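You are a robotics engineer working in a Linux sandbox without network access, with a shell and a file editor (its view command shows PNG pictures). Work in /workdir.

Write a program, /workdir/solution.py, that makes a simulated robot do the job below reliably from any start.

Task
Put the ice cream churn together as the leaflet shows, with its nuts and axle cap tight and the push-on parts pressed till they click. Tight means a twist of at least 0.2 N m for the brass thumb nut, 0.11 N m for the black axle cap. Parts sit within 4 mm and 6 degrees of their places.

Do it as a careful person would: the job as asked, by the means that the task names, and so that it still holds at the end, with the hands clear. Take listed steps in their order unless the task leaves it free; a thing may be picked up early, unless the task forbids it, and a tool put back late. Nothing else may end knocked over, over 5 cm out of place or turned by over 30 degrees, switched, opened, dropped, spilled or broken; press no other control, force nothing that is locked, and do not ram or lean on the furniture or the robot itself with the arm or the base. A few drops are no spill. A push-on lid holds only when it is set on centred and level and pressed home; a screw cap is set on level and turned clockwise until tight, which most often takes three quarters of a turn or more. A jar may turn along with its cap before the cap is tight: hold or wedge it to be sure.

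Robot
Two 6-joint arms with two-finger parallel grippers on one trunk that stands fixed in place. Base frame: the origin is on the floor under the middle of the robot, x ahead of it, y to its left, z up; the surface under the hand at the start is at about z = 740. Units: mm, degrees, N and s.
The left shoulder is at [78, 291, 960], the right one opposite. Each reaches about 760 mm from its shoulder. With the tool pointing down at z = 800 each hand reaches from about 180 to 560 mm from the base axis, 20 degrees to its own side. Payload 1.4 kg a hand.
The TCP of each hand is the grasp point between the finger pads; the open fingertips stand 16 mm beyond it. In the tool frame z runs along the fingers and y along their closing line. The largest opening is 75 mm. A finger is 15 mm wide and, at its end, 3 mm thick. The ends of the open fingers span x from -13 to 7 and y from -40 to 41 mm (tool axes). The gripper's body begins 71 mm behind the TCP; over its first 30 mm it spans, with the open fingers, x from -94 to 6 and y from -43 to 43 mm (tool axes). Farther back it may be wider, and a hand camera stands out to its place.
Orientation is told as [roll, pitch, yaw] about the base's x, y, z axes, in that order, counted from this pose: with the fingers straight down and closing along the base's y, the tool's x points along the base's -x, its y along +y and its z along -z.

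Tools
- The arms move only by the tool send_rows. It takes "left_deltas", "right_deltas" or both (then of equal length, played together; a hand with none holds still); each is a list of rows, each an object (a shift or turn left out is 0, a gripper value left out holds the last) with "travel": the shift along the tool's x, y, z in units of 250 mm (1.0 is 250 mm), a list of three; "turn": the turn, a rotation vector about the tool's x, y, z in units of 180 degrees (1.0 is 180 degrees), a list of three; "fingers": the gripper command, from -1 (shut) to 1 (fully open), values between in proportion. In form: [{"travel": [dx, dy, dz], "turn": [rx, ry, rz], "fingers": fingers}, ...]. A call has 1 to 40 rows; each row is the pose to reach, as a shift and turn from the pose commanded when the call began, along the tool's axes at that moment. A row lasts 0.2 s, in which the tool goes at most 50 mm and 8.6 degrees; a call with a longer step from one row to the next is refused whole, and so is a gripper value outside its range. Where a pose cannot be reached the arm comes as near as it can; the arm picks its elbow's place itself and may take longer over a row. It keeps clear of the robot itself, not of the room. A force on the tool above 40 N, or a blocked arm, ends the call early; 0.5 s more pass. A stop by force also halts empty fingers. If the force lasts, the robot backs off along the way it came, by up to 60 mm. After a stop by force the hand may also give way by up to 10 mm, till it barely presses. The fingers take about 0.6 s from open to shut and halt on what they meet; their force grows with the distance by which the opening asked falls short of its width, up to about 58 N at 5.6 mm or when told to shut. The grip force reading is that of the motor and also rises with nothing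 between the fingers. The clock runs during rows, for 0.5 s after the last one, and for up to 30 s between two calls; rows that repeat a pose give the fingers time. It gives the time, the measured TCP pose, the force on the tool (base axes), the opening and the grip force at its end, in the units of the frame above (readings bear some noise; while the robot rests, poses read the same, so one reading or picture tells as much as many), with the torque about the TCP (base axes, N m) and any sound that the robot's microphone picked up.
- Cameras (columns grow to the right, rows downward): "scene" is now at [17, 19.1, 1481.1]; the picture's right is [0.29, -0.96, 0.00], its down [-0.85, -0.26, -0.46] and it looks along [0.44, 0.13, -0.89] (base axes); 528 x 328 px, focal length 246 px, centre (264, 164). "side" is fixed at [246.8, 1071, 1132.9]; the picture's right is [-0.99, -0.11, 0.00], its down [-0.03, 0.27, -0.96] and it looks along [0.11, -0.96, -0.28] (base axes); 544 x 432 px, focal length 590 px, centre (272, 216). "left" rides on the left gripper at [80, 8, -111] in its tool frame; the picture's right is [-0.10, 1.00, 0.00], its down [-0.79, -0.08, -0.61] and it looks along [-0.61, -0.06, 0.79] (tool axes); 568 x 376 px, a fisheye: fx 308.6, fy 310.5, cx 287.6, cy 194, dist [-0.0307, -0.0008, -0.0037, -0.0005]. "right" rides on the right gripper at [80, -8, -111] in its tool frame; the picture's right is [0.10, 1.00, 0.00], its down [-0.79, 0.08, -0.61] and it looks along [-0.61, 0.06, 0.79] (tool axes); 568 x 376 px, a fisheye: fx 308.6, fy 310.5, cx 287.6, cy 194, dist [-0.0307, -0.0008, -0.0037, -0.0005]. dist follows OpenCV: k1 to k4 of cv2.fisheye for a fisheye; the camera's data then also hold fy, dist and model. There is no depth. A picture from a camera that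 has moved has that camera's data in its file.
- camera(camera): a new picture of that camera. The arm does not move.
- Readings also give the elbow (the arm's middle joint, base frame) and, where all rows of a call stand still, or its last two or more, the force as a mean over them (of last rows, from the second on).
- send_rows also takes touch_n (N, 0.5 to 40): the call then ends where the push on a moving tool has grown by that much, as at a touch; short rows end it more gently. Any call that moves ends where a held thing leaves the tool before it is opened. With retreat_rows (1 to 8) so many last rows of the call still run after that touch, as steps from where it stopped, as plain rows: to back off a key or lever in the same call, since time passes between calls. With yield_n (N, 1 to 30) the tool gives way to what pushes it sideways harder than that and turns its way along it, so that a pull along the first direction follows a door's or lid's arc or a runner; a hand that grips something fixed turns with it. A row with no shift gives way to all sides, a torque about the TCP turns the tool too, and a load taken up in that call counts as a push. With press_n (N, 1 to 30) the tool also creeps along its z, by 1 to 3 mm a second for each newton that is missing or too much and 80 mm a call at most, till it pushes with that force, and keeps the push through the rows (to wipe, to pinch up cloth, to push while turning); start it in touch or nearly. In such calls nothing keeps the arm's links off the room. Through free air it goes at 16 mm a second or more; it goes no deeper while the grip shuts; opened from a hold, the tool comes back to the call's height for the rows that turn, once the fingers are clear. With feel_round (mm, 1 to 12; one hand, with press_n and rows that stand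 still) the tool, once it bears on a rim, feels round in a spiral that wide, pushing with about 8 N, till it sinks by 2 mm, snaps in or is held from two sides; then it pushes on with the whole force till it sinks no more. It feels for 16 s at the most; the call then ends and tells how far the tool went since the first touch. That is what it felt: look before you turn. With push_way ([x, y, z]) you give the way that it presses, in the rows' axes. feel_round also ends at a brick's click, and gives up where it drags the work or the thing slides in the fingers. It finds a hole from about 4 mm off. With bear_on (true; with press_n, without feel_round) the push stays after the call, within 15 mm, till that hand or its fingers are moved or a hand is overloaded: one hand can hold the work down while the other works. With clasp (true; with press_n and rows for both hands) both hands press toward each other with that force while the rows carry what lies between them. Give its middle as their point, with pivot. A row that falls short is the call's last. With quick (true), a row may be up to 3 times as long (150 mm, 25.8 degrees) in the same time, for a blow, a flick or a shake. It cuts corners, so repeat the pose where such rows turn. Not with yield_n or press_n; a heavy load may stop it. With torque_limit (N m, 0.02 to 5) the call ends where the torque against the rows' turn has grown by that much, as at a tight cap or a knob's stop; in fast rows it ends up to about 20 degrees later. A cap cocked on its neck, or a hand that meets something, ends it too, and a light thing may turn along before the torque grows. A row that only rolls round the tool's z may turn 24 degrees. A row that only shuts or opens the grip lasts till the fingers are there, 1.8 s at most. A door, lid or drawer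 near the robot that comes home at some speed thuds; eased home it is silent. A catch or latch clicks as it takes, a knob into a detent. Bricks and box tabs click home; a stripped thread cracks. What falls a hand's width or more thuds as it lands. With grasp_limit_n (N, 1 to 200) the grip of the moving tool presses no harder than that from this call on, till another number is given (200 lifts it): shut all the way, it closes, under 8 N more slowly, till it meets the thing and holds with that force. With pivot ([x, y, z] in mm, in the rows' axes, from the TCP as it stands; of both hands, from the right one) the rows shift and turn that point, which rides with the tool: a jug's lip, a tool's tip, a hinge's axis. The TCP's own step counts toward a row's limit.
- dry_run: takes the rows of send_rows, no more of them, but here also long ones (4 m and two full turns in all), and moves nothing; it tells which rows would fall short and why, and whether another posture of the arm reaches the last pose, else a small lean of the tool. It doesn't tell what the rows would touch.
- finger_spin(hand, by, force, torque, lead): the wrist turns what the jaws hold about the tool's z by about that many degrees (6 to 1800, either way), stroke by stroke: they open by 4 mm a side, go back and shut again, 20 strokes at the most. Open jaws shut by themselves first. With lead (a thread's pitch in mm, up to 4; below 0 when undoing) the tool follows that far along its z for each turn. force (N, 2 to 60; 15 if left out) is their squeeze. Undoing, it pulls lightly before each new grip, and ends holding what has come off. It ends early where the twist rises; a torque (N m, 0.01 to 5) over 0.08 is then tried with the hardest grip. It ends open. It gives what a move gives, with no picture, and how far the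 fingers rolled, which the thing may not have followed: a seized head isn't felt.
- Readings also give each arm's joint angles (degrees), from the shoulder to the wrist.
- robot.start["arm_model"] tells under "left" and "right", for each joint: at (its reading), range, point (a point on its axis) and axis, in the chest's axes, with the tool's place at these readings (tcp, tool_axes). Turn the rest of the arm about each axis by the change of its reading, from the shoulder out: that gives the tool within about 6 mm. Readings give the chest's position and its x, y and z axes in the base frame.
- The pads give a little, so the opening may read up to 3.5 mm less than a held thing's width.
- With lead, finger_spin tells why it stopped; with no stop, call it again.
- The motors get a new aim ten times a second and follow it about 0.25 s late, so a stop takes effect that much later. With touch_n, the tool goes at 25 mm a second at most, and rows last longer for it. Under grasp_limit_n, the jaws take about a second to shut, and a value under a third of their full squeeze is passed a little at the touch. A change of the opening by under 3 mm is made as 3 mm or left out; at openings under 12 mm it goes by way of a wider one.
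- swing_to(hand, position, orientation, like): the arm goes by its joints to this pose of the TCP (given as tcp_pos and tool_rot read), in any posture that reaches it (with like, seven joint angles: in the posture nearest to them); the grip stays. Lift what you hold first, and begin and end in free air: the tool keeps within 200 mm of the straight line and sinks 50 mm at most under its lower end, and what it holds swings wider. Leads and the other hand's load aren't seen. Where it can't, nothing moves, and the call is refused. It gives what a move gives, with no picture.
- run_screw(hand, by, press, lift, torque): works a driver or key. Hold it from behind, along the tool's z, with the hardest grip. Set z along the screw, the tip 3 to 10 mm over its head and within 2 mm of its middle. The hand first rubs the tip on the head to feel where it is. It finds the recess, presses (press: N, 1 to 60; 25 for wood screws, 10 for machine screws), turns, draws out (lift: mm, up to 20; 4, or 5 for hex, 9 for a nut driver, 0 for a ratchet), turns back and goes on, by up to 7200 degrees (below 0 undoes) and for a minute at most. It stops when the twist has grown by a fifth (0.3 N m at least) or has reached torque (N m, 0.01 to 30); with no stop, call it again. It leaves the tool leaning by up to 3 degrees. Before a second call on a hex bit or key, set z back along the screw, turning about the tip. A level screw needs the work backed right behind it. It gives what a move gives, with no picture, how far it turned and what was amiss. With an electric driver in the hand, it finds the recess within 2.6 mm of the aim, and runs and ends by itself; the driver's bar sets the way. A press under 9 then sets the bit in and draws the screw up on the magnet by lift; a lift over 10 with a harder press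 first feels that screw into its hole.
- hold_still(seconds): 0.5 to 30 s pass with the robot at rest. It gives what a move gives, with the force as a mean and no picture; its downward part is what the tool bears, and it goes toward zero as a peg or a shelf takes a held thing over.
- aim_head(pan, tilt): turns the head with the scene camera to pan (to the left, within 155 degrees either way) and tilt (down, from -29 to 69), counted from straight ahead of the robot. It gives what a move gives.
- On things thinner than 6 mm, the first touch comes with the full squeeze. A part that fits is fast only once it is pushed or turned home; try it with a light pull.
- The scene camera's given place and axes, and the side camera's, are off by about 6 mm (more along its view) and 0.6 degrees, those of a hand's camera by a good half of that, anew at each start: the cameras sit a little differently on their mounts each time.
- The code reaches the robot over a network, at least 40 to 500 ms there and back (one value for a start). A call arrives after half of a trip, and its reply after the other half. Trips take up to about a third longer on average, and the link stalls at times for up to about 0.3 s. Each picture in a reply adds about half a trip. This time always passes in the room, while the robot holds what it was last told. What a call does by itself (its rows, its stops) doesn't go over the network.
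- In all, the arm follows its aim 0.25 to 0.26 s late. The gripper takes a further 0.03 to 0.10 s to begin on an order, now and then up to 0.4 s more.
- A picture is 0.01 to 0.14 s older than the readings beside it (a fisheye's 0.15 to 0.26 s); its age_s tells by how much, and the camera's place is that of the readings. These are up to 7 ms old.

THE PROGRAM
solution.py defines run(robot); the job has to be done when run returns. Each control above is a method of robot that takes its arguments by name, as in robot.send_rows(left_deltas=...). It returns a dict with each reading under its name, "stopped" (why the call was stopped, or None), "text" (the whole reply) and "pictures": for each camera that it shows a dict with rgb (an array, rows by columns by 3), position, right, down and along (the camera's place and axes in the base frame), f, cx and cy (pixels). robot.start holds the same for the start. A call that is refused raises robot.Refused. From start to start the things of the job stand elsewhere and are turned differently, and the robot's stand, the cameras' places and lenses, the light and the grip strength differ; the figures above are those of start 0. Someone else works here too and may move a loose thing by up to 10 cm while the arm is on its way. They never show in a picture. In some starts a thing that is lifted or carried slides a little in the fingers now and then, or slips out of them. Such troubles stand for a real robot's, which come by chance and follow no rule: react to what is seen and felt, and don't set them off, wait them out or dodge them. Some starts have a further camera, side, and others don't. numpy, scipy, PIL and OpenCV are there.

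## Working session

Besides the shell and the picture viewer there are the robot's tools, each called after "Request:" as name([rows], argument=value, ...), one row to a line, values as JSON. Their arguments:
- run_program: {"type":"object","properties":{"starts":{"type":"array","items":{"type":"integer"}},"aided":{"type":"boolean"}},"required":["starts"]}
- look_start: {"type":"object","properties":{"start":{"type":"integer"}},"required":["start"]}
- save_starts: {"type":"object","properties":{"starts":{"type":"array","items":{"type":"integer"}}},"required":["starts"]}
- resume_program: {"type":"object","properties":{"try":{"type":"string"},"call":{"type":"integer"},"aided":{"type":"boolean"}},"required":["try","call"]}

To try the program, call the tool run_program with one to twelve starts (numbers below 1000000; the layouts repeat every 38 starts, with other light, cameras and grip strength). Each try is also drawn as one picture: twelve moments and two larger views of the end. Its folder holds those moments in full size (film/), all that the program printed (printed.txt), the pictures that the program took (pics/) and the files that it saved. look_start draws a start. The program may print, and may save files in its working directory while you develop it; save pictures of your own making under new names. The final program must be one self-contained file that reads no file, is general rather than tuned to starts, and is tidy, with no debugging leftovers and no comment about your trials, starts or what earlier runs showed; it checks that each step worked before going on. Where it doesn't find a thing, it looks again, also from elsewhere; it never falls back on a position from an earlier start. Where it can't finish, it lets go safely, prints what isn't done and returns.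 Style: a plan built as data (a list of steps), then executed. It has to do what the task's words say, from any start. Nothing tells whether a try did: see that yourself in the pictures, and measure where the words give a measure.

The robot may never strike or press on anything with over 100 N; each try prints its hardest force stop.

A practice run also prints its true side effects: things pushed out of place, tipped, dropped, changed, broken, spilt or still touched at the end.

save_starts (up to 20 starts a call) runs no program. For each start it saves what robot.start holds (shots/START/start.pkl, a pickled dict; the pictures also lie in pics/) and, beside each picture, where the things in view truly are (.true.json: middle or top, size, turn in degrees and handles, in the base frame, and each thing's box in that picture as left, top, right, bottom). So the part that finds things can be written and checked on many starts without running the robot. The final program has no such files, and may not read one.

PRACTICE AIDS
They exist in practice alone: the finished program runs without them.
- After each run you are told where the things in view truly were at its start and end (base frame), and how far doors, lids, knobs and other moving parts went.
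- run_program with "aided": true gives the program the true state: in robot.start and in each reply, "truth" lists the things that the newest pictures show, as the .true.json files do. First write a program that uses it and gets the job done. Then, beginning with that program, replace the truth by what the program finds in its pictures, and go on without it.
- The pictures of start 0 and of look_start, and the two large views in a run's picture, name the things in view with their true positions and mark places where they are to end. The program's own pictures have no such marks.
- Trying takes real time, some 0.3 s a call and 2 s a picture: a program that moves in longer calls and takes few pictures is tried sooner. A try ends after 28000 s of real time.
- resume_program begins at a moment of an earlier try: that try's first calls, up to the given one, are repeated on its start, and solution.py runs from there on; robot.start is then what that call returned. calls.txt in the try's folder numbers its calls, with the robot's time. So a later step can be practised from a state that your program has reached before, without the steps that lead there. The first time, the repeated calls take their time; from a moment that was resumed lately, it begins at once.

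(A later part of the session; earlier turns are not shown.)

```bash
cd /workdir && cat src/f_find.py src/i_survey.py
```

```text
# ---------------------------------------------------------------- finding things

# Ranges of hue, saturation and lightness, from the logarithms of red / green, blue / green and green.
ANY_HUE = (-188, 172)
GREEN = (-185, -125), (0.2, 9), (0, 9)
BLUE = (105, 172), (0.1, 9), (0, 9)
WOOD = (-100, -15), (0.11, 9), (0, 9)
PAPER = ANY_HUE, (0, 0.11), (4.9, 9)
GLARE = ANY_HUE, (0, 0.11), (5.35, 9)
TINTS = {"pail": GREEN, "can": None, "dasher": None, "lid": None, "bridge": GREEN,
         "large gear": ((-92, -76), (0.5, 9), (0, 9)), "crank": GREEN, "nut": ((-86, -64), (0.5, 9), (0, 9)),
         "small gear": ((-64, -36), (0.65, 9), (0, 9)), "grip": ((-22, 15), (0.45, 9), (0, 9)),
         "cap": (ANY_HUE, (0, 0.4), (0, 4.3)), "cover": None}
# By how many degrees each part can be turned about its axis and look the same.
PERIODS = {"pail": 180, "can": 1, "dasher": 90, "lid": 1, "bridge": 360, "large gear": 360 / 23, "crank": 360,
           "nut": 1, "small gear": 360 / 13, "grip": 1, "cap": 1, "cover": 360}
SPINNING = ("dasher", "small gear", "large gear", "crank")
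UPRIGHT, LYING = RESTS = rx([0, 90])
GOOD_MATCH = 0.17


def tinted(rgb, tint):
    red, green, blue = np.moveaxis(np.log(rgb + np.float32(6)), -1, 0)
    hue = (np.degrees(np.arctan2(blue - green, red - green)) + 188) % 360 - 188
    values = hue, np.hypot(red - green, blue - green), green
    return np.all([(low <= value) & (value <= high) for value, (low, high) in zip(values, tint)], 0)


def tint_share(views, points, tint, farthest=600):
    """For each point, the share of the views that show it in this tint."""
    hits, count = np.zeros((2,) + points.shape[:-1], np.float32)
    for view in views:
        p = apply(np.float32(inv(view.camera)), np.float32(points))
        near = (norm(p) < farthest) & (p[..., 2] > 0.45 * norm(p))
        pixels = view.project(p[near])
        seen = sample(view.clear, pixels)
        hits[near] += seen * tinted(sample(view.smooth, pixels), tint)
        count[near] += seen
    return hits / (count + 0.3)


@cache
def sketch(kind, direction):
    """A few of a part's edges as they show from one direction."""
    shape = SHAPES[kind]
    way = unit(np.array(np.unravel_index(direction, (5, 5, 5))) - 1.97)
    edges = shape.outline(shape.centre + 350 * way)
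    edges = edges if edges.size else shape.edges.transpose(1, 0, 2)
    return np.float32(edges[:, np.int32(np.arange(64) * 0.618034 % 1 * edges.shape[1])])


def agreement(view, placed, points, directions):
    """How many edge points lie along the picture's edges at each placing, and how many are in sight."""
    pixels = view.project(apply(placed, points))
    u, v = np.moveaxis(view.project(apply(placed, points + directions)) - pixels, -1, 0)
    straight, slanted, seen = np.moveaxis(sample(view.grain, pixels / 2 - 0.25), -1, 0)
    return (((u * u - v * v) * straight + 2 * u * v * slanted) / (u * u + v * v + 1e-6)).sum(1), seen.sum(1)


def edge_score(views, kind, poses):
    """How well the pictures' edges run along those of a part at each of the poses."""
    shape, tally = SHAPES[kind], np.zeros((2, len(poses)))
    for view in views:
        middle = apply(inv(view.camera), apply(poses, shape.centre))
        near = np.flatnonzero((norm(middle) < 450 + 2 * shape.radius) & (middle[:, 2] > 0.55 * norm(middle)))
        if len(near):
            placed = np.float32(inv(view.camera) @ poses[near])
            ways = np.int32(np.round(2 * unit(origin(inv(placed)) - shape.centre))) + 2
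            keys, which = np.unique(ways @ [25, 5, 1], return_inverse=True)
            tally[:, near] += agreement(view, placed, *np.stack([sketch(kind, key) for key in keys], 1)[:, which])
    return tally[0] / (tally[1] + 64)


def edges_in_sight(view, things, others, count):
    """Up to this many points and directions, in the camera's frame, of the edges of things that a view may show."""
    edges = [(thing.seen_from(view), *thing.visible(view, others)) for thing in things]
    edges = np.concatenate([[apply(placed, points), rotate(placed, ways)] for placed, points, ways in edges], 1)
    edges = edges[:, sample(view.clear, view.project(edges[0])) > 0]
    return np.float32(edges[:, ::edges.shape[1] // count + 1])


def likely_moves(view, things, others, spread, frame=np.eye(4)):
    """Small moves of the things before the camera that lay their edges on the picture's. They are drawn
    with a spread in a frame that is given in the camera's; the first one leaves all as it is."""
    edges, best, rng = edges_in_sight(view, things, others, 160), np.zeros((1, 6)), np.random.default_rng(2)
    for size in (1, 0.5, 0.25, 0.12):
        tries = (best[:, None] + size * rng.normal(0, spread, (len(best), 600 // len(best), 6))).reshape(-1, 6)
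        hits, count = agreement(view, np.float32(frame @ twist(tries) @ inv(frame)), *edges)
        best = tries[np.argsort(0.002 * norm(tries / spread) ** 2 - hits / (count + 20))[:6]]
    return frame @ twist([0 * best[0], best[0]]) @ inv(frame)


def respin(views, things, others, span):
    """Turns things about the first one's axis, within a span, till their edges lie best on those in the views."""
    pivot = origin(things[0].pose)
    spins = pose(pivot) @ rz(wrap(np.arange(0, span), span)) @ pose(-pivot)
    hits = sum(agreement(view, inv(view.camera) @ spins @ thing.pose, *thing.visible(view, others))[0]
               for view, thing in itertools.product(views, things))
    for thing in things:
        thing.pose = spins[hits.argmax()] @ thing.pose


def lock_on(view, things, others):
    """Finds where a view was truly taken, from things whose places are known. Returns how well they match."""
    start, found, view.scatter = view.nudge, [], 3 * View.SCATTER
    for thing in things:
        thing.expect(thing.pose, FIXED)
    for move in likely_moves(view, things, others, 2 * view.scatter):
        view.place(start - untwist(move))
        adjust([view], things, (3, 2, 1.5), others)
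        found.append((np.average([t.match for t in things], weights=[t.sightings + 1 for t in things]), view.nudge))
    match, nudge = max(found, key=lambda pair: pair[0])
    view.place(nudge)
    return match


def best_apart(poses, scores, count, gap):
    """The best poses that differ from each other by the gap (mm, on a 30 mm lever)."""
    marks, scores, chosen = apply(poses, 30 * np.eye(3)).reshape(-1, 9), scores.copy(), []
    for _ in range(count):
        chosen.append(scores.argmax())
        scores[norm(marks - marks[chosen[-1]]) < gap * 1.7] -= 9
    return poses[chosen]


class Chart:
    """What some views show of a patch of the table, as seen from straight above, level by level."""

    CELL, STOREY, MARGIN = 3.0, 8.0, 50

    def __init__(self, views, low, high):
        self.views, self.levels = views, {}
        x, y = np.meshgrid(*[np.arange(a, b, self.CELL, np.float32) for a, b in zip(low[:2], high[:2])])
        self.spots = np.stack([x, y, 0 * x], -1)

    def padded(self, layer):
        return np.pad(cv2.GaussianBlur(layer, (0, 0), 0.7), self.MARGIN)

    def shifted(self, layer, by):
        column, row = np.int32(np.round(by[:2] / self.CELL)) + self.MARGIN
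        return layer[row:row + self.spots.shape[0], column:column + self.spots.shape[1]]

    def edges(self, z):
        level = round((z - TABLE - 4) / self.STOREY) * self.STOREY + TABLE + 4
        if level not in self.levels:
            total = 0
            for view in self.views:
                p = apply(np.float32(inv(view.camera) @ at(z=level)), self.spots)
                pixels = view.project(p)
                clear = sample(view.clear, pixels) * (norm(p) < 600)
                total = total + grain(sample(view.smooth, pixels) // 2, cv2.erode(clear, None))
            self.levels[level] = [self.padded(total[..., i] / (total[..., 2] + 1.5)) for i in (0, 1)]
        return self.levels[level]

    def outlined(self, points, directions):
        """For each cell, how well the chart's edges run along these edge points, once they are shifted there."""
        score = 0
        for p, (u, v, _) in zip(points, directions):
            straight, slanted = (self.shifted(layer, p) for layer in self.edges(p[2]))
            score = score + straight * np.float32(u * u - v * v) + slanted * np.float32(2 * u * v)
        return score / len(points)

    def lay(self, marks, layer, *ranges):
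        """The pose, within these ranges of x, y and yaw, at which marks (x, y, weight) gather most from a layer."""
        for _ in range(2):
            x, y, yaw = grid(*ranges)
            start, spin = x + 1j * y - complex(*self.spots[0, 0, :2]), 1j ** (yaw / 90)
            best = sum(weight * sample(layer, ((start + complex(dx, dy) * spin) / self.CELL)[:, None].view(float))
                       for dx, dy, weight in marks).argmax()
            ranges = [values[best] + np.linspace(-span, span, 17) for values, span in ((x, 8), (y, 8), (yaw, 3))]
        return at(x[best], y[best], TABLE) @ rz(yaw[best])

    def guesses(self, kind, rest, known):
        """Poses in which a part that rests this way up may well stand."""
        shape = SHAPES[kind]
        rest = rest @ pose(-shape.centre)
        rest = at(z=TABLE + 6 - apply(rest, shape.hull)[:, 2].min()) @ rest
        points, directions = sketch(kind, np.int32(np.round(2 * rest[2, :3]) + 2) @ [25, 5, 1])
        core = apply(rest, shape.core[:24])
        colour = self.padded(tint_share(self.views, self.spots + np.median(core[:, 2]) * UP, TINTS[kind])) if TINTS[kind] else None
        poses, scores = [], []
        for spin in rz(np.arange(0, PERIODS[kind] if rest[2, 2] ** 2 > 0.5 else 360, 7.5)):
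            score = self.outlined(apply(spin @ rest, points[:40]), rotate(spin @ rest, directions))
            if colour is not None:
                for p in apply(spin, core):
                    score = score + self.shifted(colour, p) * np.float32(0.5 / len(core))
                for p in apply(rz(np.arange(0, 360, 30)), (shape.radius + 8) * X):
                    score = score - self.shifted(colour, p) * np.float32(0.5 / 12)
            peaks = (score >= cv2.dilate(score, np.ones((5, 5)))) & (score > 0.3 * score.max())
            poses.append(pose(self.spots[peaks]) @ spin @ rest)
            scores.append(score[peaks])
        poses, scores = np.concatenate(poses), np.concatenate(scores)
        best = np.argsort(-scores)[:3000]
        for other in known:
            best = best[other.distance(apply(poses[best], shape.centre)) > 12]
        return best_apart(poses[best], scores[best], 12, 10) if len(best) else poses[:0]


def search(chart, kind, known, rest, hints=()):
    """The likeliest pose of a part on the chart, with its match."""
    shape, views, rng = SHAPES[kind], chart.views, np.random.default_rng(1)

    def colour(poses):
        return tint_share(views, apply(poses, shape.core[:20]), TINTS[kind]).mean(-1) if TINTS[kind] else 0.8

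    def score(poses):
        askew = wrap(angle(axis(poses), UP), 90) / 45
        return (edge_score(views, kind, poses) + 0.15) * (colour(poses) + 0.2) * (1 - 0.4 * askew ** 2)

    poses = chart.guesses(kind, rest, known)
    if not len(poses):
        return Thing(kind, np.eye(4))
    tilt = min(10, 300 / shape.radius)
    for size, count in (1, 12), (0.8, 8), (0.6, 6), (0.45, 5), (0.3, 4), (0.2, 4):
        moves = rng.normal(size=(len(poses), 50, 6)) * [1.5, 1.5, 3, 10 if kind == "bridge" else tilt, tilt, tilt] * size
        moves[:, 0] = 0
        tries = poses[:, None] @ pose(shape.centre) @ twist(moves) @ pose(-shape.centre)
        scores = score(tries.reshape(-1, 4, 4)).reshape(len(poses), -1)
        elite = np.take_along_axis(moves, np.argsort(-scores)[:, :5, None], 1)
        poses = poses @ pose(shape.centre) @ twist(np.average(elite, 1, [6, 3, 2, 1, 1])) @ pose(-shape.centre)
        poses = best_apart(poses, scores.max(1), count, 4)
    twins = [origin(other.pose) for other in known if other.kind == kind]
    hints = [hint for hint in hints if all(norm(origin(hint) - twin) > 12 for twin in twins)]
    found = [Thing(kind, place) for place in [*poses, *hints]]
    for thing in found:
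        adjust(views, [thing], (4, 3, 2, 1.5), known, steady=True)
        thing.match *= (colour(thing.pose) + 0.2) * thing.sightings / (thing.sightings + 0.5 * len(shape.hull))
    return max(found, key=lambda thing: thing.match)


def find_again(chart, thing, known, need=GOOD_MATCH):
    """Looks for a loose part, which most likely rests the same way up as before. Tells whether it is there."""
    same, other = RESTS if thing.pose[2, 2] > 0.7 else RESTS[::-1]
    found = search(chart, thing.kind, known, same, [thing.pose, *thing.hints])
    if found.match < 1.5 * GOOD_MATCH:
        tipped = search(chart, thing.kind, known, other)
        found = tipped if tipped.match > 1.35 * max(found.match, need) else found
    if found.match > need:
        thing.pose = found.pose
    return found.match > need


def find_churn(chart, churn):
    """The likeliest shift across the table of the pail with all that is mounted on it."""
    home, shifts = at(*-churn[0].middle[:2]), []
    edges = [(home @ view.camera, *edges_in_sight(view, churn, churn, 70)) for view in chart.views]
    points, directions = np.concatenate([[apply(camera, p), rotate(camera, ways)] for camera, p, ways in edges], 1)
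    for spin in rz(np.arange(-90, 90, 3)):
        score = chart.outlined(apply(spin, points), rotate(spin, directions))
        shifts.append(pose(chart.spots.reshape(-1, 3)[score.argmax()]) @ spin @ home)
    return shifts[sum(edge_score(chart.views, thing.kind, shifts @ thing.pose) for thing in churn).argmax()]


def find_leaflet(chart):
    """The leaflet shows on the table as a long pale strip with wood before it."""
    pale = np.subtract(*[tint_share(chart.views, chart.spots + (TABLE + 4) * UP, tint, 800) for tint in (PAPER, WOOD)])
    marks = [(dx, dy, np.sign(dx)) for dx in (-8, 8, -20, 20) for dy in range(-200, 201, 50)]
    marks += [(10, k * dy, weight) for k in (-1, 1) for dy, weight in ((203, 2), (222, -2), (240, -2), (270, -2))]
    return Thing("leaflet", chart.lay(marks, pale, range(450, 950, 8), range(-300, 500, 8), range(-30, 31, 3)))


def find_board(chart):
    """The pose of the blue board, whose rim stands in the way of the fingers."""
    blue = np.subtract(*[tint_share(chart.views, chart.spots + (BOARD - 2) * UP, tint) for tint in (BLUE, WOOD)])
    marks = [(k * dx, k * dy, -np.sign(out)) for k, out, along in zip(*grid((-1, 1), (-8, -2, 2, 8), range(-105, 106, 30)))
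             for dx, dy in ((120 + out, 1.25 * along), (along, 150 + out))]
    return chart.lay(marks, blue, range(250, 700, 8), range(-450, 100, 8), range(0, 180, 3))


def bare_table(chart):
    """For each cell of the chart, how far it is from the boards and from the table's edge."""
    wood, glare = (tint_share(chart.views, chart.spots + TABLE * UP, tint) for tint in (WOOD, GLARE))
    bare = np.uint8(cv2.blur(wood + glare, (3, 3)) > 0.35)
    bare = cv2.morphologyEx(bare, cv2.MORPH_OPEN, np.ones((23, 23)))
    bare = cv2.morphologyEx(bare, cv2.MORPH_CLOSE, np.ones((29, 29)))
    return chart.CELL * cv2.distanceTransform(np.pad(bare * (wood.mean(0) > 0.25), 1), cv2.DIST_L2, 5)[1:-1, 1:-1]


# ---------------------------------------------------------------- taking stock

SURVEY = {
    "left": [(-33, 30, 81, 79, 53, 92), (13, 10, 96, 72, 59, 109), (20, 48, 27, 85, 90, 100), (35, 12, 76, 73, 99, 97),
             (37, -1, 109, 64, 112, 82), (60, 16, 98, 72, 130, -109), (47, 19, 79, 70, 122, -105),
             (22, 49, 27, 85, 110, -100), (0, 17, 83, 81, 128, -96), (-25, -6, 119, 30, 99, -107),
             (-29, -11, 105, 59, 88, -76), (-22, 8, 80, 84, 90, 0), (-5, 5, 88, 78, 83, -10)],
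    "right": [(-28, 30, 81, 79, 56, 92), (-10, 5, 90, 75, 80, 70), (13, 10, 96, 72, 59, 109), (12, 48, 27, 85, 90, 100),
              (35, 12, 76, 73, 99, 97), (37, -1, 109, 64, 112, 82), (35, 10, 78, 84, 90, 0), (60, 16, 98, 72, 130, -109),
              (47, 19, 79, 70, 122, -105), (38, 49, 27, 85, 105, -100), (40, -6, 119, 45, 99, -107),
              (25, -11, 105, 69, 88, -56), (8, 8, 82, 82, 83, 10)],
}
STOCK = ["pail", "bridge", "large gear", "crank", "nut", "nut", "small gear", "grip", "lid", "can", "dasher", "cap", "cover"]


def survey(room):
    """Looks over the table with both hands, calibrates them and finds every part."""
    views = []
    for arm in room.arms:
        arm.move(Arm.PARKED)
    for arm in room.arms:
        for q in SURVEY[arm.name]:
            arm.move(q, rest=3)
            views.append(arm.look())
        arm.move(Arm.PARKED)
        calibrate_mount(arm, [view for view in views if view.arm is arm])
    calibrate_by_details(room.arms, views)
    room.things = [find_leaflet(Chart(views, (420, -550), (1000, 750)))]
    chart = room.chart(views)
    for kind in STOCK:
        room.things.append(search(chart, kind, room.things, LYING if kind == "grip" else UPRIGHT))
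    parts = room.things[1:]
    parts[0].expect(level(parts[0].pose, TABLE), (8, 8, 0.3, 0.1, 0.1, 30))
    adjust(views, parts, (3, 2, 2), parts, room.arms)
    for part in parts[1:]:
        part.expect_at_rest(0.5)
    adjust(views, parts, (2, 1.5, 1.5), parts, room.arms)


def survey_again(room, things):
    """Looks over the whole table again, from new places, for parts that may have been moved.
    Returns those that were seen."""
    views = []
    for arm in room.arms:
        room.make_way(arm)
        for q in SURVEY[arm.name] + room.rng.uniform(-2, 2, (len(SURVEY[arm.name]), 6)):
            if room.gap_at(arm, q) > 20:
                room.go(arm, q, rest=3)
                views.append(arm.look())
    chart = room.chart(views)
    return [thing for i, thing in enumerate(things)
            if find_again(chart, thing, room.others(*things[i:]), 0.6 * GOOD_MATCH)]
```

```bash
cd /workdir && cat src/h_room.py src/j_grasp.py
```

```text
# ---------------------------------------------------------------- keeping clear, and looking

class Room:
    """The arms and everything known to stand around them.

    For each of the `spots` on the table, `bare` tells how far the bare table reaches around it. `board` is
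    the pose of the blue board, and `workplace` is where the pail was last found to stand well.
    """

    def __init__(self, robot):
        self.arms = []
        self.arms += [Arm(robot, name, self.arms) for name in SIDES]
        self.things, self.rng = [], np.random.default_rng(0)
        self.spots = self.bare = self.board = None
        self.workplace = np.zeros(3)

    @property
    def churn(self):
        return [thing for thing in self.things if thing.mounted]

    @property
    def busy_arm(self):
        return max(self.arms, key=lambda arm: norm(arm.q - Arm.PARKED))

    def mounted(self, kind):
        return next(thing for thing in self.churn if thing.kind == kind)

    def shift_churn(self, shift):
        for thing in self.churn:
            thing.pose = shift @ thing.pose

    def others(self, *things):
        return [other for other in self.things if other not in things and not other.holder]

    def chart(self, views):
        chart = Chart(views, (150, -650), (880, 750))
        self.spots, self.bare, self.board = chart.spots, bare_table(chart), find_board(chart)
        return chart

    def bare_around(self, points):
        return sample(self.bare, (points[..., :2] - self.spots[0, 0, :2]) / Chart.CELL)

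    def board_around(self, points):
        """How far the blue board reaches around each point; negative beside it."""
        return ([120, 150] - abs(apply(inv(self.board), points)[..., :2])).min(-1)

    def clearance(self, arm, tools, opening=None, spare=(), load=True):
        """Least gap between the arm, with what it holds, and the things not spared. The gap of the
        upper parts counts less, since they are less surely placed."""
        frames = links(arm.side, np.nan_to_num(joints_for(arm.side, tools)))
        balls = hand_balls(arm.opening if opening is None else opening)
        if arm.held and load:
            hull = arm.held.shape.hull
            hull = apply(arm.held.pose, hull[::len(hull) // 70 + 1])
            balls = np.r_[balls, np.c_[hull, np.zeros(len(hull))]]
        forearm = np.linspace(origin(frames[2]), origin(frames[3]), 6, axis=-2)
        points = np.concatenate([apply(tools, balls[:, :3]), forearm], -2)
        radii = np.r_[balls[:, 3] + 4 * (balls[:, 2] < -50), [50] * 6]
        body = [norm(np.maximum(points[..., ::2] - [155, 880], 0)) - 18, norm(points[..., :2]) - 45,
                norm(points[..., :2] - arm.base * [1, -1]) - 70, norm(points - [*arm.base, 960]) - 65,
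                points[..., 1] - WALL]
        gaps = np.min(body, 0) - radii
        gaps = np.minimum(gaps, points[..., 2] - np.where((radii < 3) & ("table" in spare), TABLE, BOARD + radii))
        for thing in self.things:
            if thing not in spare and not thing.holder:
                near = norm(points - thing.middle) < thing.shape.radius + radii + 25
                if near.any():
                    gaps[near] = np.minimum(gaps[near], thing.distance(points[near]) - np.broadcast_to(radii, near.shape)[near])
        return gaps.min(-1)

    def gap_at(self, arm, q):
        return self.clearance(arm, arm.calibration.tool(q))

    def passable(self, arm, a, b, gaps):
        """Whether the way between two postures keeps clear; near its ends their own gaps will do."""
        length = norm((b - a) * [8, 8, 6, 4, 3, 2])
        gone = np.linspace(0, length, int(length / 12) + 3)
        need = [np.interp(far, (0, 50, 160), (min(gap - 0.5, 6), np.clip(gap - 0.5, 2, 8), 15))
                for gap, far in zip(gaps, (gone, gone[::-1]))]
        return (self.gap_at(arm, np.linspace(a, b, len(gone))) >= np.minimum(*need)).all()

    def route(self, arm, goal):
        if joint_margin(goal) < -3:
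            raise Trouble("a pose is out of reach")
        ends = np.array([arm.q, goal])
        gaps = self.gap_at(arm, ends)
        if self.passable(arm, *ends, gaps):
            return [goal]
        for size in (3, 6, 10, 15, 22, 30):
            stops = []
            for end, gap in zip(ends, gaps):
                near = end + size * self.rng.normal([0, -1, 0, 0, 0, 0], [0.5, 0.5, 0.8, 1, 0.3, 0.3], (16, 6))
                tool = links(arm.side, end)[-1]
                near = np.r_[joints_for(arm.side, np.array([at(z=5 * size) @ tool, tool @ at(z=-5 * size)])), near]
                near = near[joint_margin(near) > 1]
                stops.append([q for q in near[self.gap_at(arm, near) > 20][:5] if self.passable(arm, end, q, (gap, 20))])
            for a, b in sorted(itertools.product(*stops), key=lambda pair: norm(pair[0] - pair[1])):
                if self.passable(arm, a, b, (20, 20)):
                    return [a, b, goal]
        raise Trouble("no clear way was found")

    def go(self, arm, goal, rest=1):
        """Moves to a posture along a clear way."""
        way, arm.drift = self.route(arm, goal), np.eye(4)
        arm.move(way, 0.7 if arm.held else 1, rest)

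    def make_way(self, arm=None):
        """Parks all arms but this one."""
        for other in self.arms:
            if other is not arm and norm(other.q - Arm.PARKED) > 5:
                self.go(other, Arm.PARKED)

    def rise(self, arm):
        """Lifts the hand straight up, till it is clear or can go no higher."""
        tools = at(z=np.arange(10, 150, 10)) @ arm.tool
        way = arm.joints(tools)
        if count := (np.minimum.accumulate(joint_margin(way)) > 0).sum():
            arm.lead(way[:1 + np.minimum(self.clearance(arm, tools[:count]), 25).argmax()], 0.2)

    def viewpoints(self, arm, marks, distance, count, like):
        """Clear postures, not far from `like`, that show the marks from different sides."""
        n, middle, mount = 3000, marks.mean(0), arm.calibration.mount
        out = heading(middle - [60, 300 * arm.side, 0])
        lean = rz(out) @ ry(-self.rng.uniform(-10, 45, n)) @ rx(self.rng.normal(0, 12, n))
        facing = lean @ rz(self.rng.uniform(-115, 115, n)) @ ry(180) @ pose(rotation=mount[:3, :3])
        ray = unit(np.c_[self.rng.normal(0, 0.15, n), self.rng.uniform(-0.45, 0.05, n), np.ones(n)])
        cameras = pose(middle) @ facing @ pose(-ray * distance * self.rng.uniform(0.9, 1.35, (n, 1)))
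        q = arm.calibration.rough_joints(cameras @ inv(mount))
        ways = unit(origin(cameras) - middle)
        keep = np.flatnonzero((joint_margin(q) > 3) & (ways[:, 2] > 0.4))[:400]
        keep = keep[self.gap_at(arm, q[keep]) > 20]
        if not len(keep):
            raise Trouble("there is no place to look from")
        q, cameras, ways = q[keep], cameras[keep], ways[keep]
        p = apply(inv(cameras), marks).reshape(-1, 3)
        lens = View(arm, arm.lens)
        seen = sample(lens.clear, lens.project(p)) > 0
        for thing in self.things:
            if thing.holder is arm:
                seen &= ~thing.shape.hides(apply(inv(thing.pose) @ mount, p), origin(inv(thing.pose) @ mount))
            elif not thing.holder and thing.kind != "cover":
                eyes = np.repeat(origin(inv(thing.pose) @ cameras), len(marks), 0)
                seen &= ~thing.shape.hides(np.tile(apply(inv(thing.pose), marks), (len(q), 1)), eyes)
        merit = 3 * seen.reshape(len(q), -1).mean(1) - norm(q - like) / 120 - norm(origin(cameras) - middle) / distance
        chosen = []
        for _ in range(count):
            chosen.append(merit.argmax())
            merit = merit - 1.2 * np.exp(-(angle(ways, ways[chosen[-1]]) / 28) ** 2)
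        return q[chosen[::-1]]

    def look_at(self, arm, marks, distance, count, like):
        views = []
        for q in self.viewpoints(arm, marks, distance, count, like):
            self.go(arm, q, rest=3)
            views.append(arm.look())
        return views


# ---------------------------------------------------------------- choosing grasps

PAD = np.array([-0.5, 0, 9])
ROUND, ACROSS = tuple(range(0, 360, 15)), (0, 180)


@dataclass(frozen=True)
class Hold:
    """A way to hold a part: where the pads' ends meet it, how wide it is there, and the grip force."""
    point: tuple
    width: float
    force: float = 50
    yaws: tuple = ROUND
    tilts: range = range(-50, 55, 5)
    around: tuple = (0,)
    cost: float = 0
    roll: float = 0

    @property
    def slack(self):
        """How much wider a part is to fingers that meet it askew."""
        return round(12 * abs(np.sin(np.radians(2 * self.roll))))

    def met(self, opening):
        return max(self.width - 4, 1) < opening < self.width + self.slack + 3

    def tool(self, yaw, tilt):
        """The tool's pose in the part's frame. A tilted finger holds higher, since its corner dips."""
        return (pose(self.point) @ rx(self.roll) @ at(z=4 * abs(np.sin(np.radians(tilt))))
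                @ rz(yaw) @ ry(180 - tilt) @ pose(-PAD))


HOLDS = {
    "pail": [Hold((0, 73.3, 99), 9, 58, ACROSS, range(0, 60, 5), ROUND)],
    "can": [Hold((0, 40.5, 91), 4, 50, ACROSS, range(0, 60, 5), ROUND),
            Hold((0, 40.5, 95), 4, 58, ACROSS, range(55, 75, 5), ROUND, cost=1)],
    "dasher": [Hold((0, 0, 79), 14), Hold((0, 0, 112), 8, tilts=range(0, 85, 5), cost=0.5)],
    "lid": [Hold((0, 0, 16.5), 26)],
    "bridge": [Hold((x, 0, 8.5), 54, yaws=ACROSS, cost=abs(x - 10) / 40) for x in (-10, 10, 25, 50)]
    + [Hold((36, 0, 22), 8, 58, cost=1)],
    "nut": [Hold((0, 0, 9), 26), Hold((0, 0, 13), 26, cost=0.7)],
    "large gear": [Hold((0, 0, 18), 20.6)],
    "small gear": [Hold((0, 0, 7.6), 24)],
    "cover": [Hold((x, 0, 12), 60, 35, ACROSS, cost=abs(x) / 20) for x in (-15, 0, 15)],
    "crank": [Hold((0, 0, 7.6), 28, yaws=tuple(yaw for yaw in ROUND if abs(wrap(yaw, 180)) <= 30))],
    "cap": [Hold((0, 0, 8), 23.6)],
    "grip": [Hold((0, 0, 20), 23, tilts=range(-90, 150, 5)), Hold((0, 0, 8), 22, tilts=range(30, 150, 5), cost=1),
             Hold((0, 0, 19), 38, 20, ACROSS, range(1), range(0, 360, 3), cost=4, roll=90)]
    + [Hold((0, 0, 19), width, 30, ACROSS, range(-150, 155, 4), range(0, 360, 4), cost=7, roll=roll)
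       for width, roll in ((23, 33), (38, 70), (38, 55))],
}


@dataclass
class Grasp:
    """`tool` is the tool's pose in the part's frame; `ends` are the poses that the part may be taken to."""
    cost: float = np.inf
    arm: Arm = None
    hold: Hold = None
    tool: np.ndarray = None
    ends: np.ndarray = None

    def __lt__(self, other):
        return self.cost < other.cost


@cache
def hold_poses(kind, hold):
    """The tool's poses in the part's frame in which the open hand clears the part."""
    around, yaw, tilt = grid(hold.around, hold.yaws, hold.tilts)
    tools = rz(around) @ hold.tool(yaw, tilt)
    balls = hand_balls(hold.width + hold.slack + 10)
    return tools[(SHAPES[kind].distance(apply(tools, balls[:, :3])) - balls[:, 3]).min(1) > 1.5]


def strain(arm, tools, rise):
    """How awkward it is to be at these tool poses and `rise` above them; infinite where it can't be done."""
    margin = arm.margin(tools, rise)
    return np.where(margin > 2, 6 / np.maximum(margin, 1), np.inf) + (angle(axis(tools), -UP) / 40) ** 2


def crowding(room, arm, tools, opening, spare):
    gap = room.clearance(arm, tools, opening, (*spare, "table"), load=False)
    return np.where(gap > 0.5, 3 / np.clip(gap, 0.5, 8), np.inf)


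def scraping(room, tools, hold):
    """How near the closing fingertips would come to the blue board, and most of all to its rim."""
    gone = np.outer((-1, 1), (hold.width + hold.slack) / 2 + np.arange(-1, 12, 3)).ravel()
    tips = apply(tools, np.array([(x, y, z) for x, z in ((6, 15), (-5, 15), (-14, 2)) for y in gone]))
    floor = np.maximum(BOARD + 1 - tips[..., 2], 0) * (room.board_around(tips) > 0)
    rim = np.maximum(4 - SHAPES["board"].distance(apply(inv(room.board), tips)), 0)
    return floor.max(-1) + rim.max(-1) ** 2 / 3


def blindness(room, tools):
    """How badly the camera would see the churn: past the fingers, or from too low an angle."""
    behind = dot(axis(tools, 0)[..., :2], (origin(tools) - room.mounted("pail").middle)[..., :2])
    low = angle(2 * axis(tools, 0) - 3 * axis(tools), UP) - 45
    return np.clip(behind / 90, 0, 1) + (np.maximum(low, 0) / 22) ** 2


def cheapest(costs, surcharge, batch=40, rounds=12):
    """Cost and index of the best choice, working out the slow surcharge only where it can matter."""
    order, best = np.argsort(costs)[:batch * rounds], (np.inf, 0)
    for some in np.split(order, range(batch, len(order), batch)):
        some = some[costs[some] < best[0] - 0.5]
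        if len(some):
            best = min(best, *zip(costs[some] + surcharge(some), some))
    return best


def plan_grasp(room, thing, start, ends, rise, arms):
    """The best grasp to take a part from its start to one of the ends, coming from `rise` above it.
    After each miss, chance has more of a say."""
    best, moving = Grasp(), room.churn if thing.mounted else [thing]
    for arm, hold in itertools.product(arms, HOLDS[thing.kind]):
        if hold.cost > best.cost or hold.slack and ends[0, 2, 2] > 0.7:
            continue
        tools, opening = hold_poses(thing.kind, hold), hold.width + hold.slack + 16
        first = hold.cost + np.maximum(strain(arm, start @ tools, 12), strain(arm, start @ tools @ at(z=-32), 0))
        first += scraping(room, start @ tools, hold) + room.rng.uniform(0, 2 * thing.misses, len(tools))
        for back in (0, 32):
            tools, first = tools[first < np.inf], first[first < np.inf]
            if len(tools):
                first += crowding(room, arm, start @ tools @ at(z=-back), opening, [thing]) / 2
        tools, first = tools[first < np.inf], first[first < np.inf]
        if len(tools):
            lasts = (ends @ tools[:, None]).reshape(-1, 4, 4)
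            cost, choice = cheapest(np.repeat(first, len(ends)) + 2 * strain(arm, lasts, rise) + blindness(room, lasts),
                                    lambda some: crowding(room, arm, lasts[some], hold.width + 8, moving))
            best = min(best, Grasp(cost, arm, hold, tools[choice // len(ends)], ends))
    return best


def resting(kind, rests):
    """Poses of a part that rests these ways up on the table, with its middle over the origin."""
    rests = rests @ pose(-SHAPES[kind].centre)
    return at(z=TABLE - apply(rests, SHAPES[kind].hull)[..., 2].min(-1)) @ rests


def free_spots(room, thing, more=0):
    """Shifts to places on the table or the blue board where a part can wait: those within easiest
    reach of either arm and of both, and some more."""
    spots = room.spots[::5, ::5].reshape(-1, 3)
    spots = spots + np.outer(room.board_around(spots) > 0, (BOARD - TABLE) * UP)
    reach = norm(thing.shape.hull[:, :2] - thing.shape.centre[:2]).max()
    gaps = [other.distance(spots + z * UP) for other in room.others(thing) for z in (BOARD + 5, BOARD + 115)]
    gap = np.min([spots[:, 1] - WALL, *gaps], 0) - reach
    free = np.minimum(np.maximum(room.bare_around(spots), room.board_around(spots)) - reach, gap) > 25
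    spots, gap = spots[free], gap[free]
    if not len(spots):
        return spots
    far = np.array([abs(norm(spots[:, :2] - arm.base) - 400) + np.maximum(130 - gap, 0) for arm in room.arms])
    return spots[np.unique([*far.argmin(1), far.max(0).argmin(), *room.rng.integers(len(spots), size=more)])]


def plan_move(room, thing, seats, rise, arms):
    """The grasp that takes a part to its seat or, where that is awkward, to a place from where it is easy."""
    best = direct = plan_grasp(room, thing, thing.pose, seats, rise, arms)
    least = direct.cost - 1
    if least < 6.5:
        return best
    rests = rz(np.arange(0, PERIODS[thing.kind], 45))
    if thing.pose[2, 2] < 0.7:
        rests = np.r_[rests, rz(np.arange(0, 360, 45)) @ LYING]
    for spot, rest in itertools.product(free_spots(room, thing), resting(thing.kind, rests)):
        place = pose(spot) @ rest
        ends = place @ rz(np.arange(0, 360, 15 if PERIODS[thing.kind] < 90 else PERIODS[thing.kind]))
        onward = plan_grasp(room, thing, place, seats, rise, room.arms).cost
        if onward < least:
            first = plan_grasp(room, thing, thing.pose, ends, 15, arms)
            if first.cost / 2 + onward < least:
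                best, least = first, first.cost / 2 + onward
    return best


def pail_trouble(room, places):
    """How hard it would be to work on the pail at these poses."""
    loose, cost = [thing for thing in room.things if not thing.mounted and not thing.step], 0
    for arm in room.arms:
        out = origin(places)[..., :2] - arm.base
        crosswise = np.sin(np.radians(heading(out) - heading(axis(places, 0)))) ** 2
        share = sum(np.sign(thing.middle[1]) == arm.side for thing in loose if thing.kind in HOLDS) / 8
        cost = cost + share * (np.maximum(norm(out) - 420, 0) / 50) ** 2 * (1 + crosswise)
    for thing in loose:
        gap = norm(origin(places)[..., None, :2] - apply(thing.pose, thing.shape.hull[::9])[:, :2]).min(-1)
        cost = cost + (np.maximum(165 - gap, 0) / 35) ** 2
    return cost + (np.maximum(300 - origin(places)[..., 0], 0) / 30) ** 2


def better_pail_place(room):
    """A pose to which the pail is worth dragging across the bare table, or None."""
    start = level(room.mounted("pail").pose)
    shifts = np.c_[*grid(range(-200, 50, 10), range(-200, 200, 10), 0)]
    ways = origin(start) + np.linspace(0 * shifts, shifts, 8)
    room_left = [room.bare_around(ways) - 85]
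    room_left += [thing.distance(ways + 15 * UP) - (115 if thing.shape.radius > 60 else 85) for thing in room.others(*room.churn)]
    shifts = shifts[np.all([left >= np.minimum(left[0] - 1, 0) for left in room_left], (0, 1))]
    which, spin = grid(range(len(shifts)), range(-60, 61, 15))
    places = pose(shifts[which]) @ start @ rz(spin)
    costs = pail_trouble(room, places) + norm(shifts[which]) / 80 + abs(spin) / 90
    return places[costs.argmin()] if costs.min() < pail_trouble(room, start) - 1.5 else None


def plan_stroke(room, thing, place):
    """The arm, and the tool's poses every 3 degrees in the part's frame, for the best clockwise stroke."""
    hold, best = HOLDS[thing.kind][0], (0, None, None)
    for arm, tilt in itertools.product(room.arms, range(-10, 55, 5)):
        tools = hold.tool(np.arange(540, 0, -3), tilt)
        good = arm.margin(place @ tools, 30) > 6
        if good.any():
            good[good] = crowding(room, arm, place @ tools[good], hold.width + 12, [thing]) < np.inf
        for ok, run in itertools.groupby(range(len(tools)), good.__getitem__):
            run = list(run)
            run = run[max(len(run) - 61, 0) // 2:][:61]
            if ok and len(run) > 6 and len(run) / (1 + abs(tilt) / 30) > best[0]:
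                best = len(run) / (1 + abs(tilt) / 30), arm, tools[run]
    if not best[0]:
        raise Trouble(f"no hand can turn the {thing.kind}")
    return best[1:]
```

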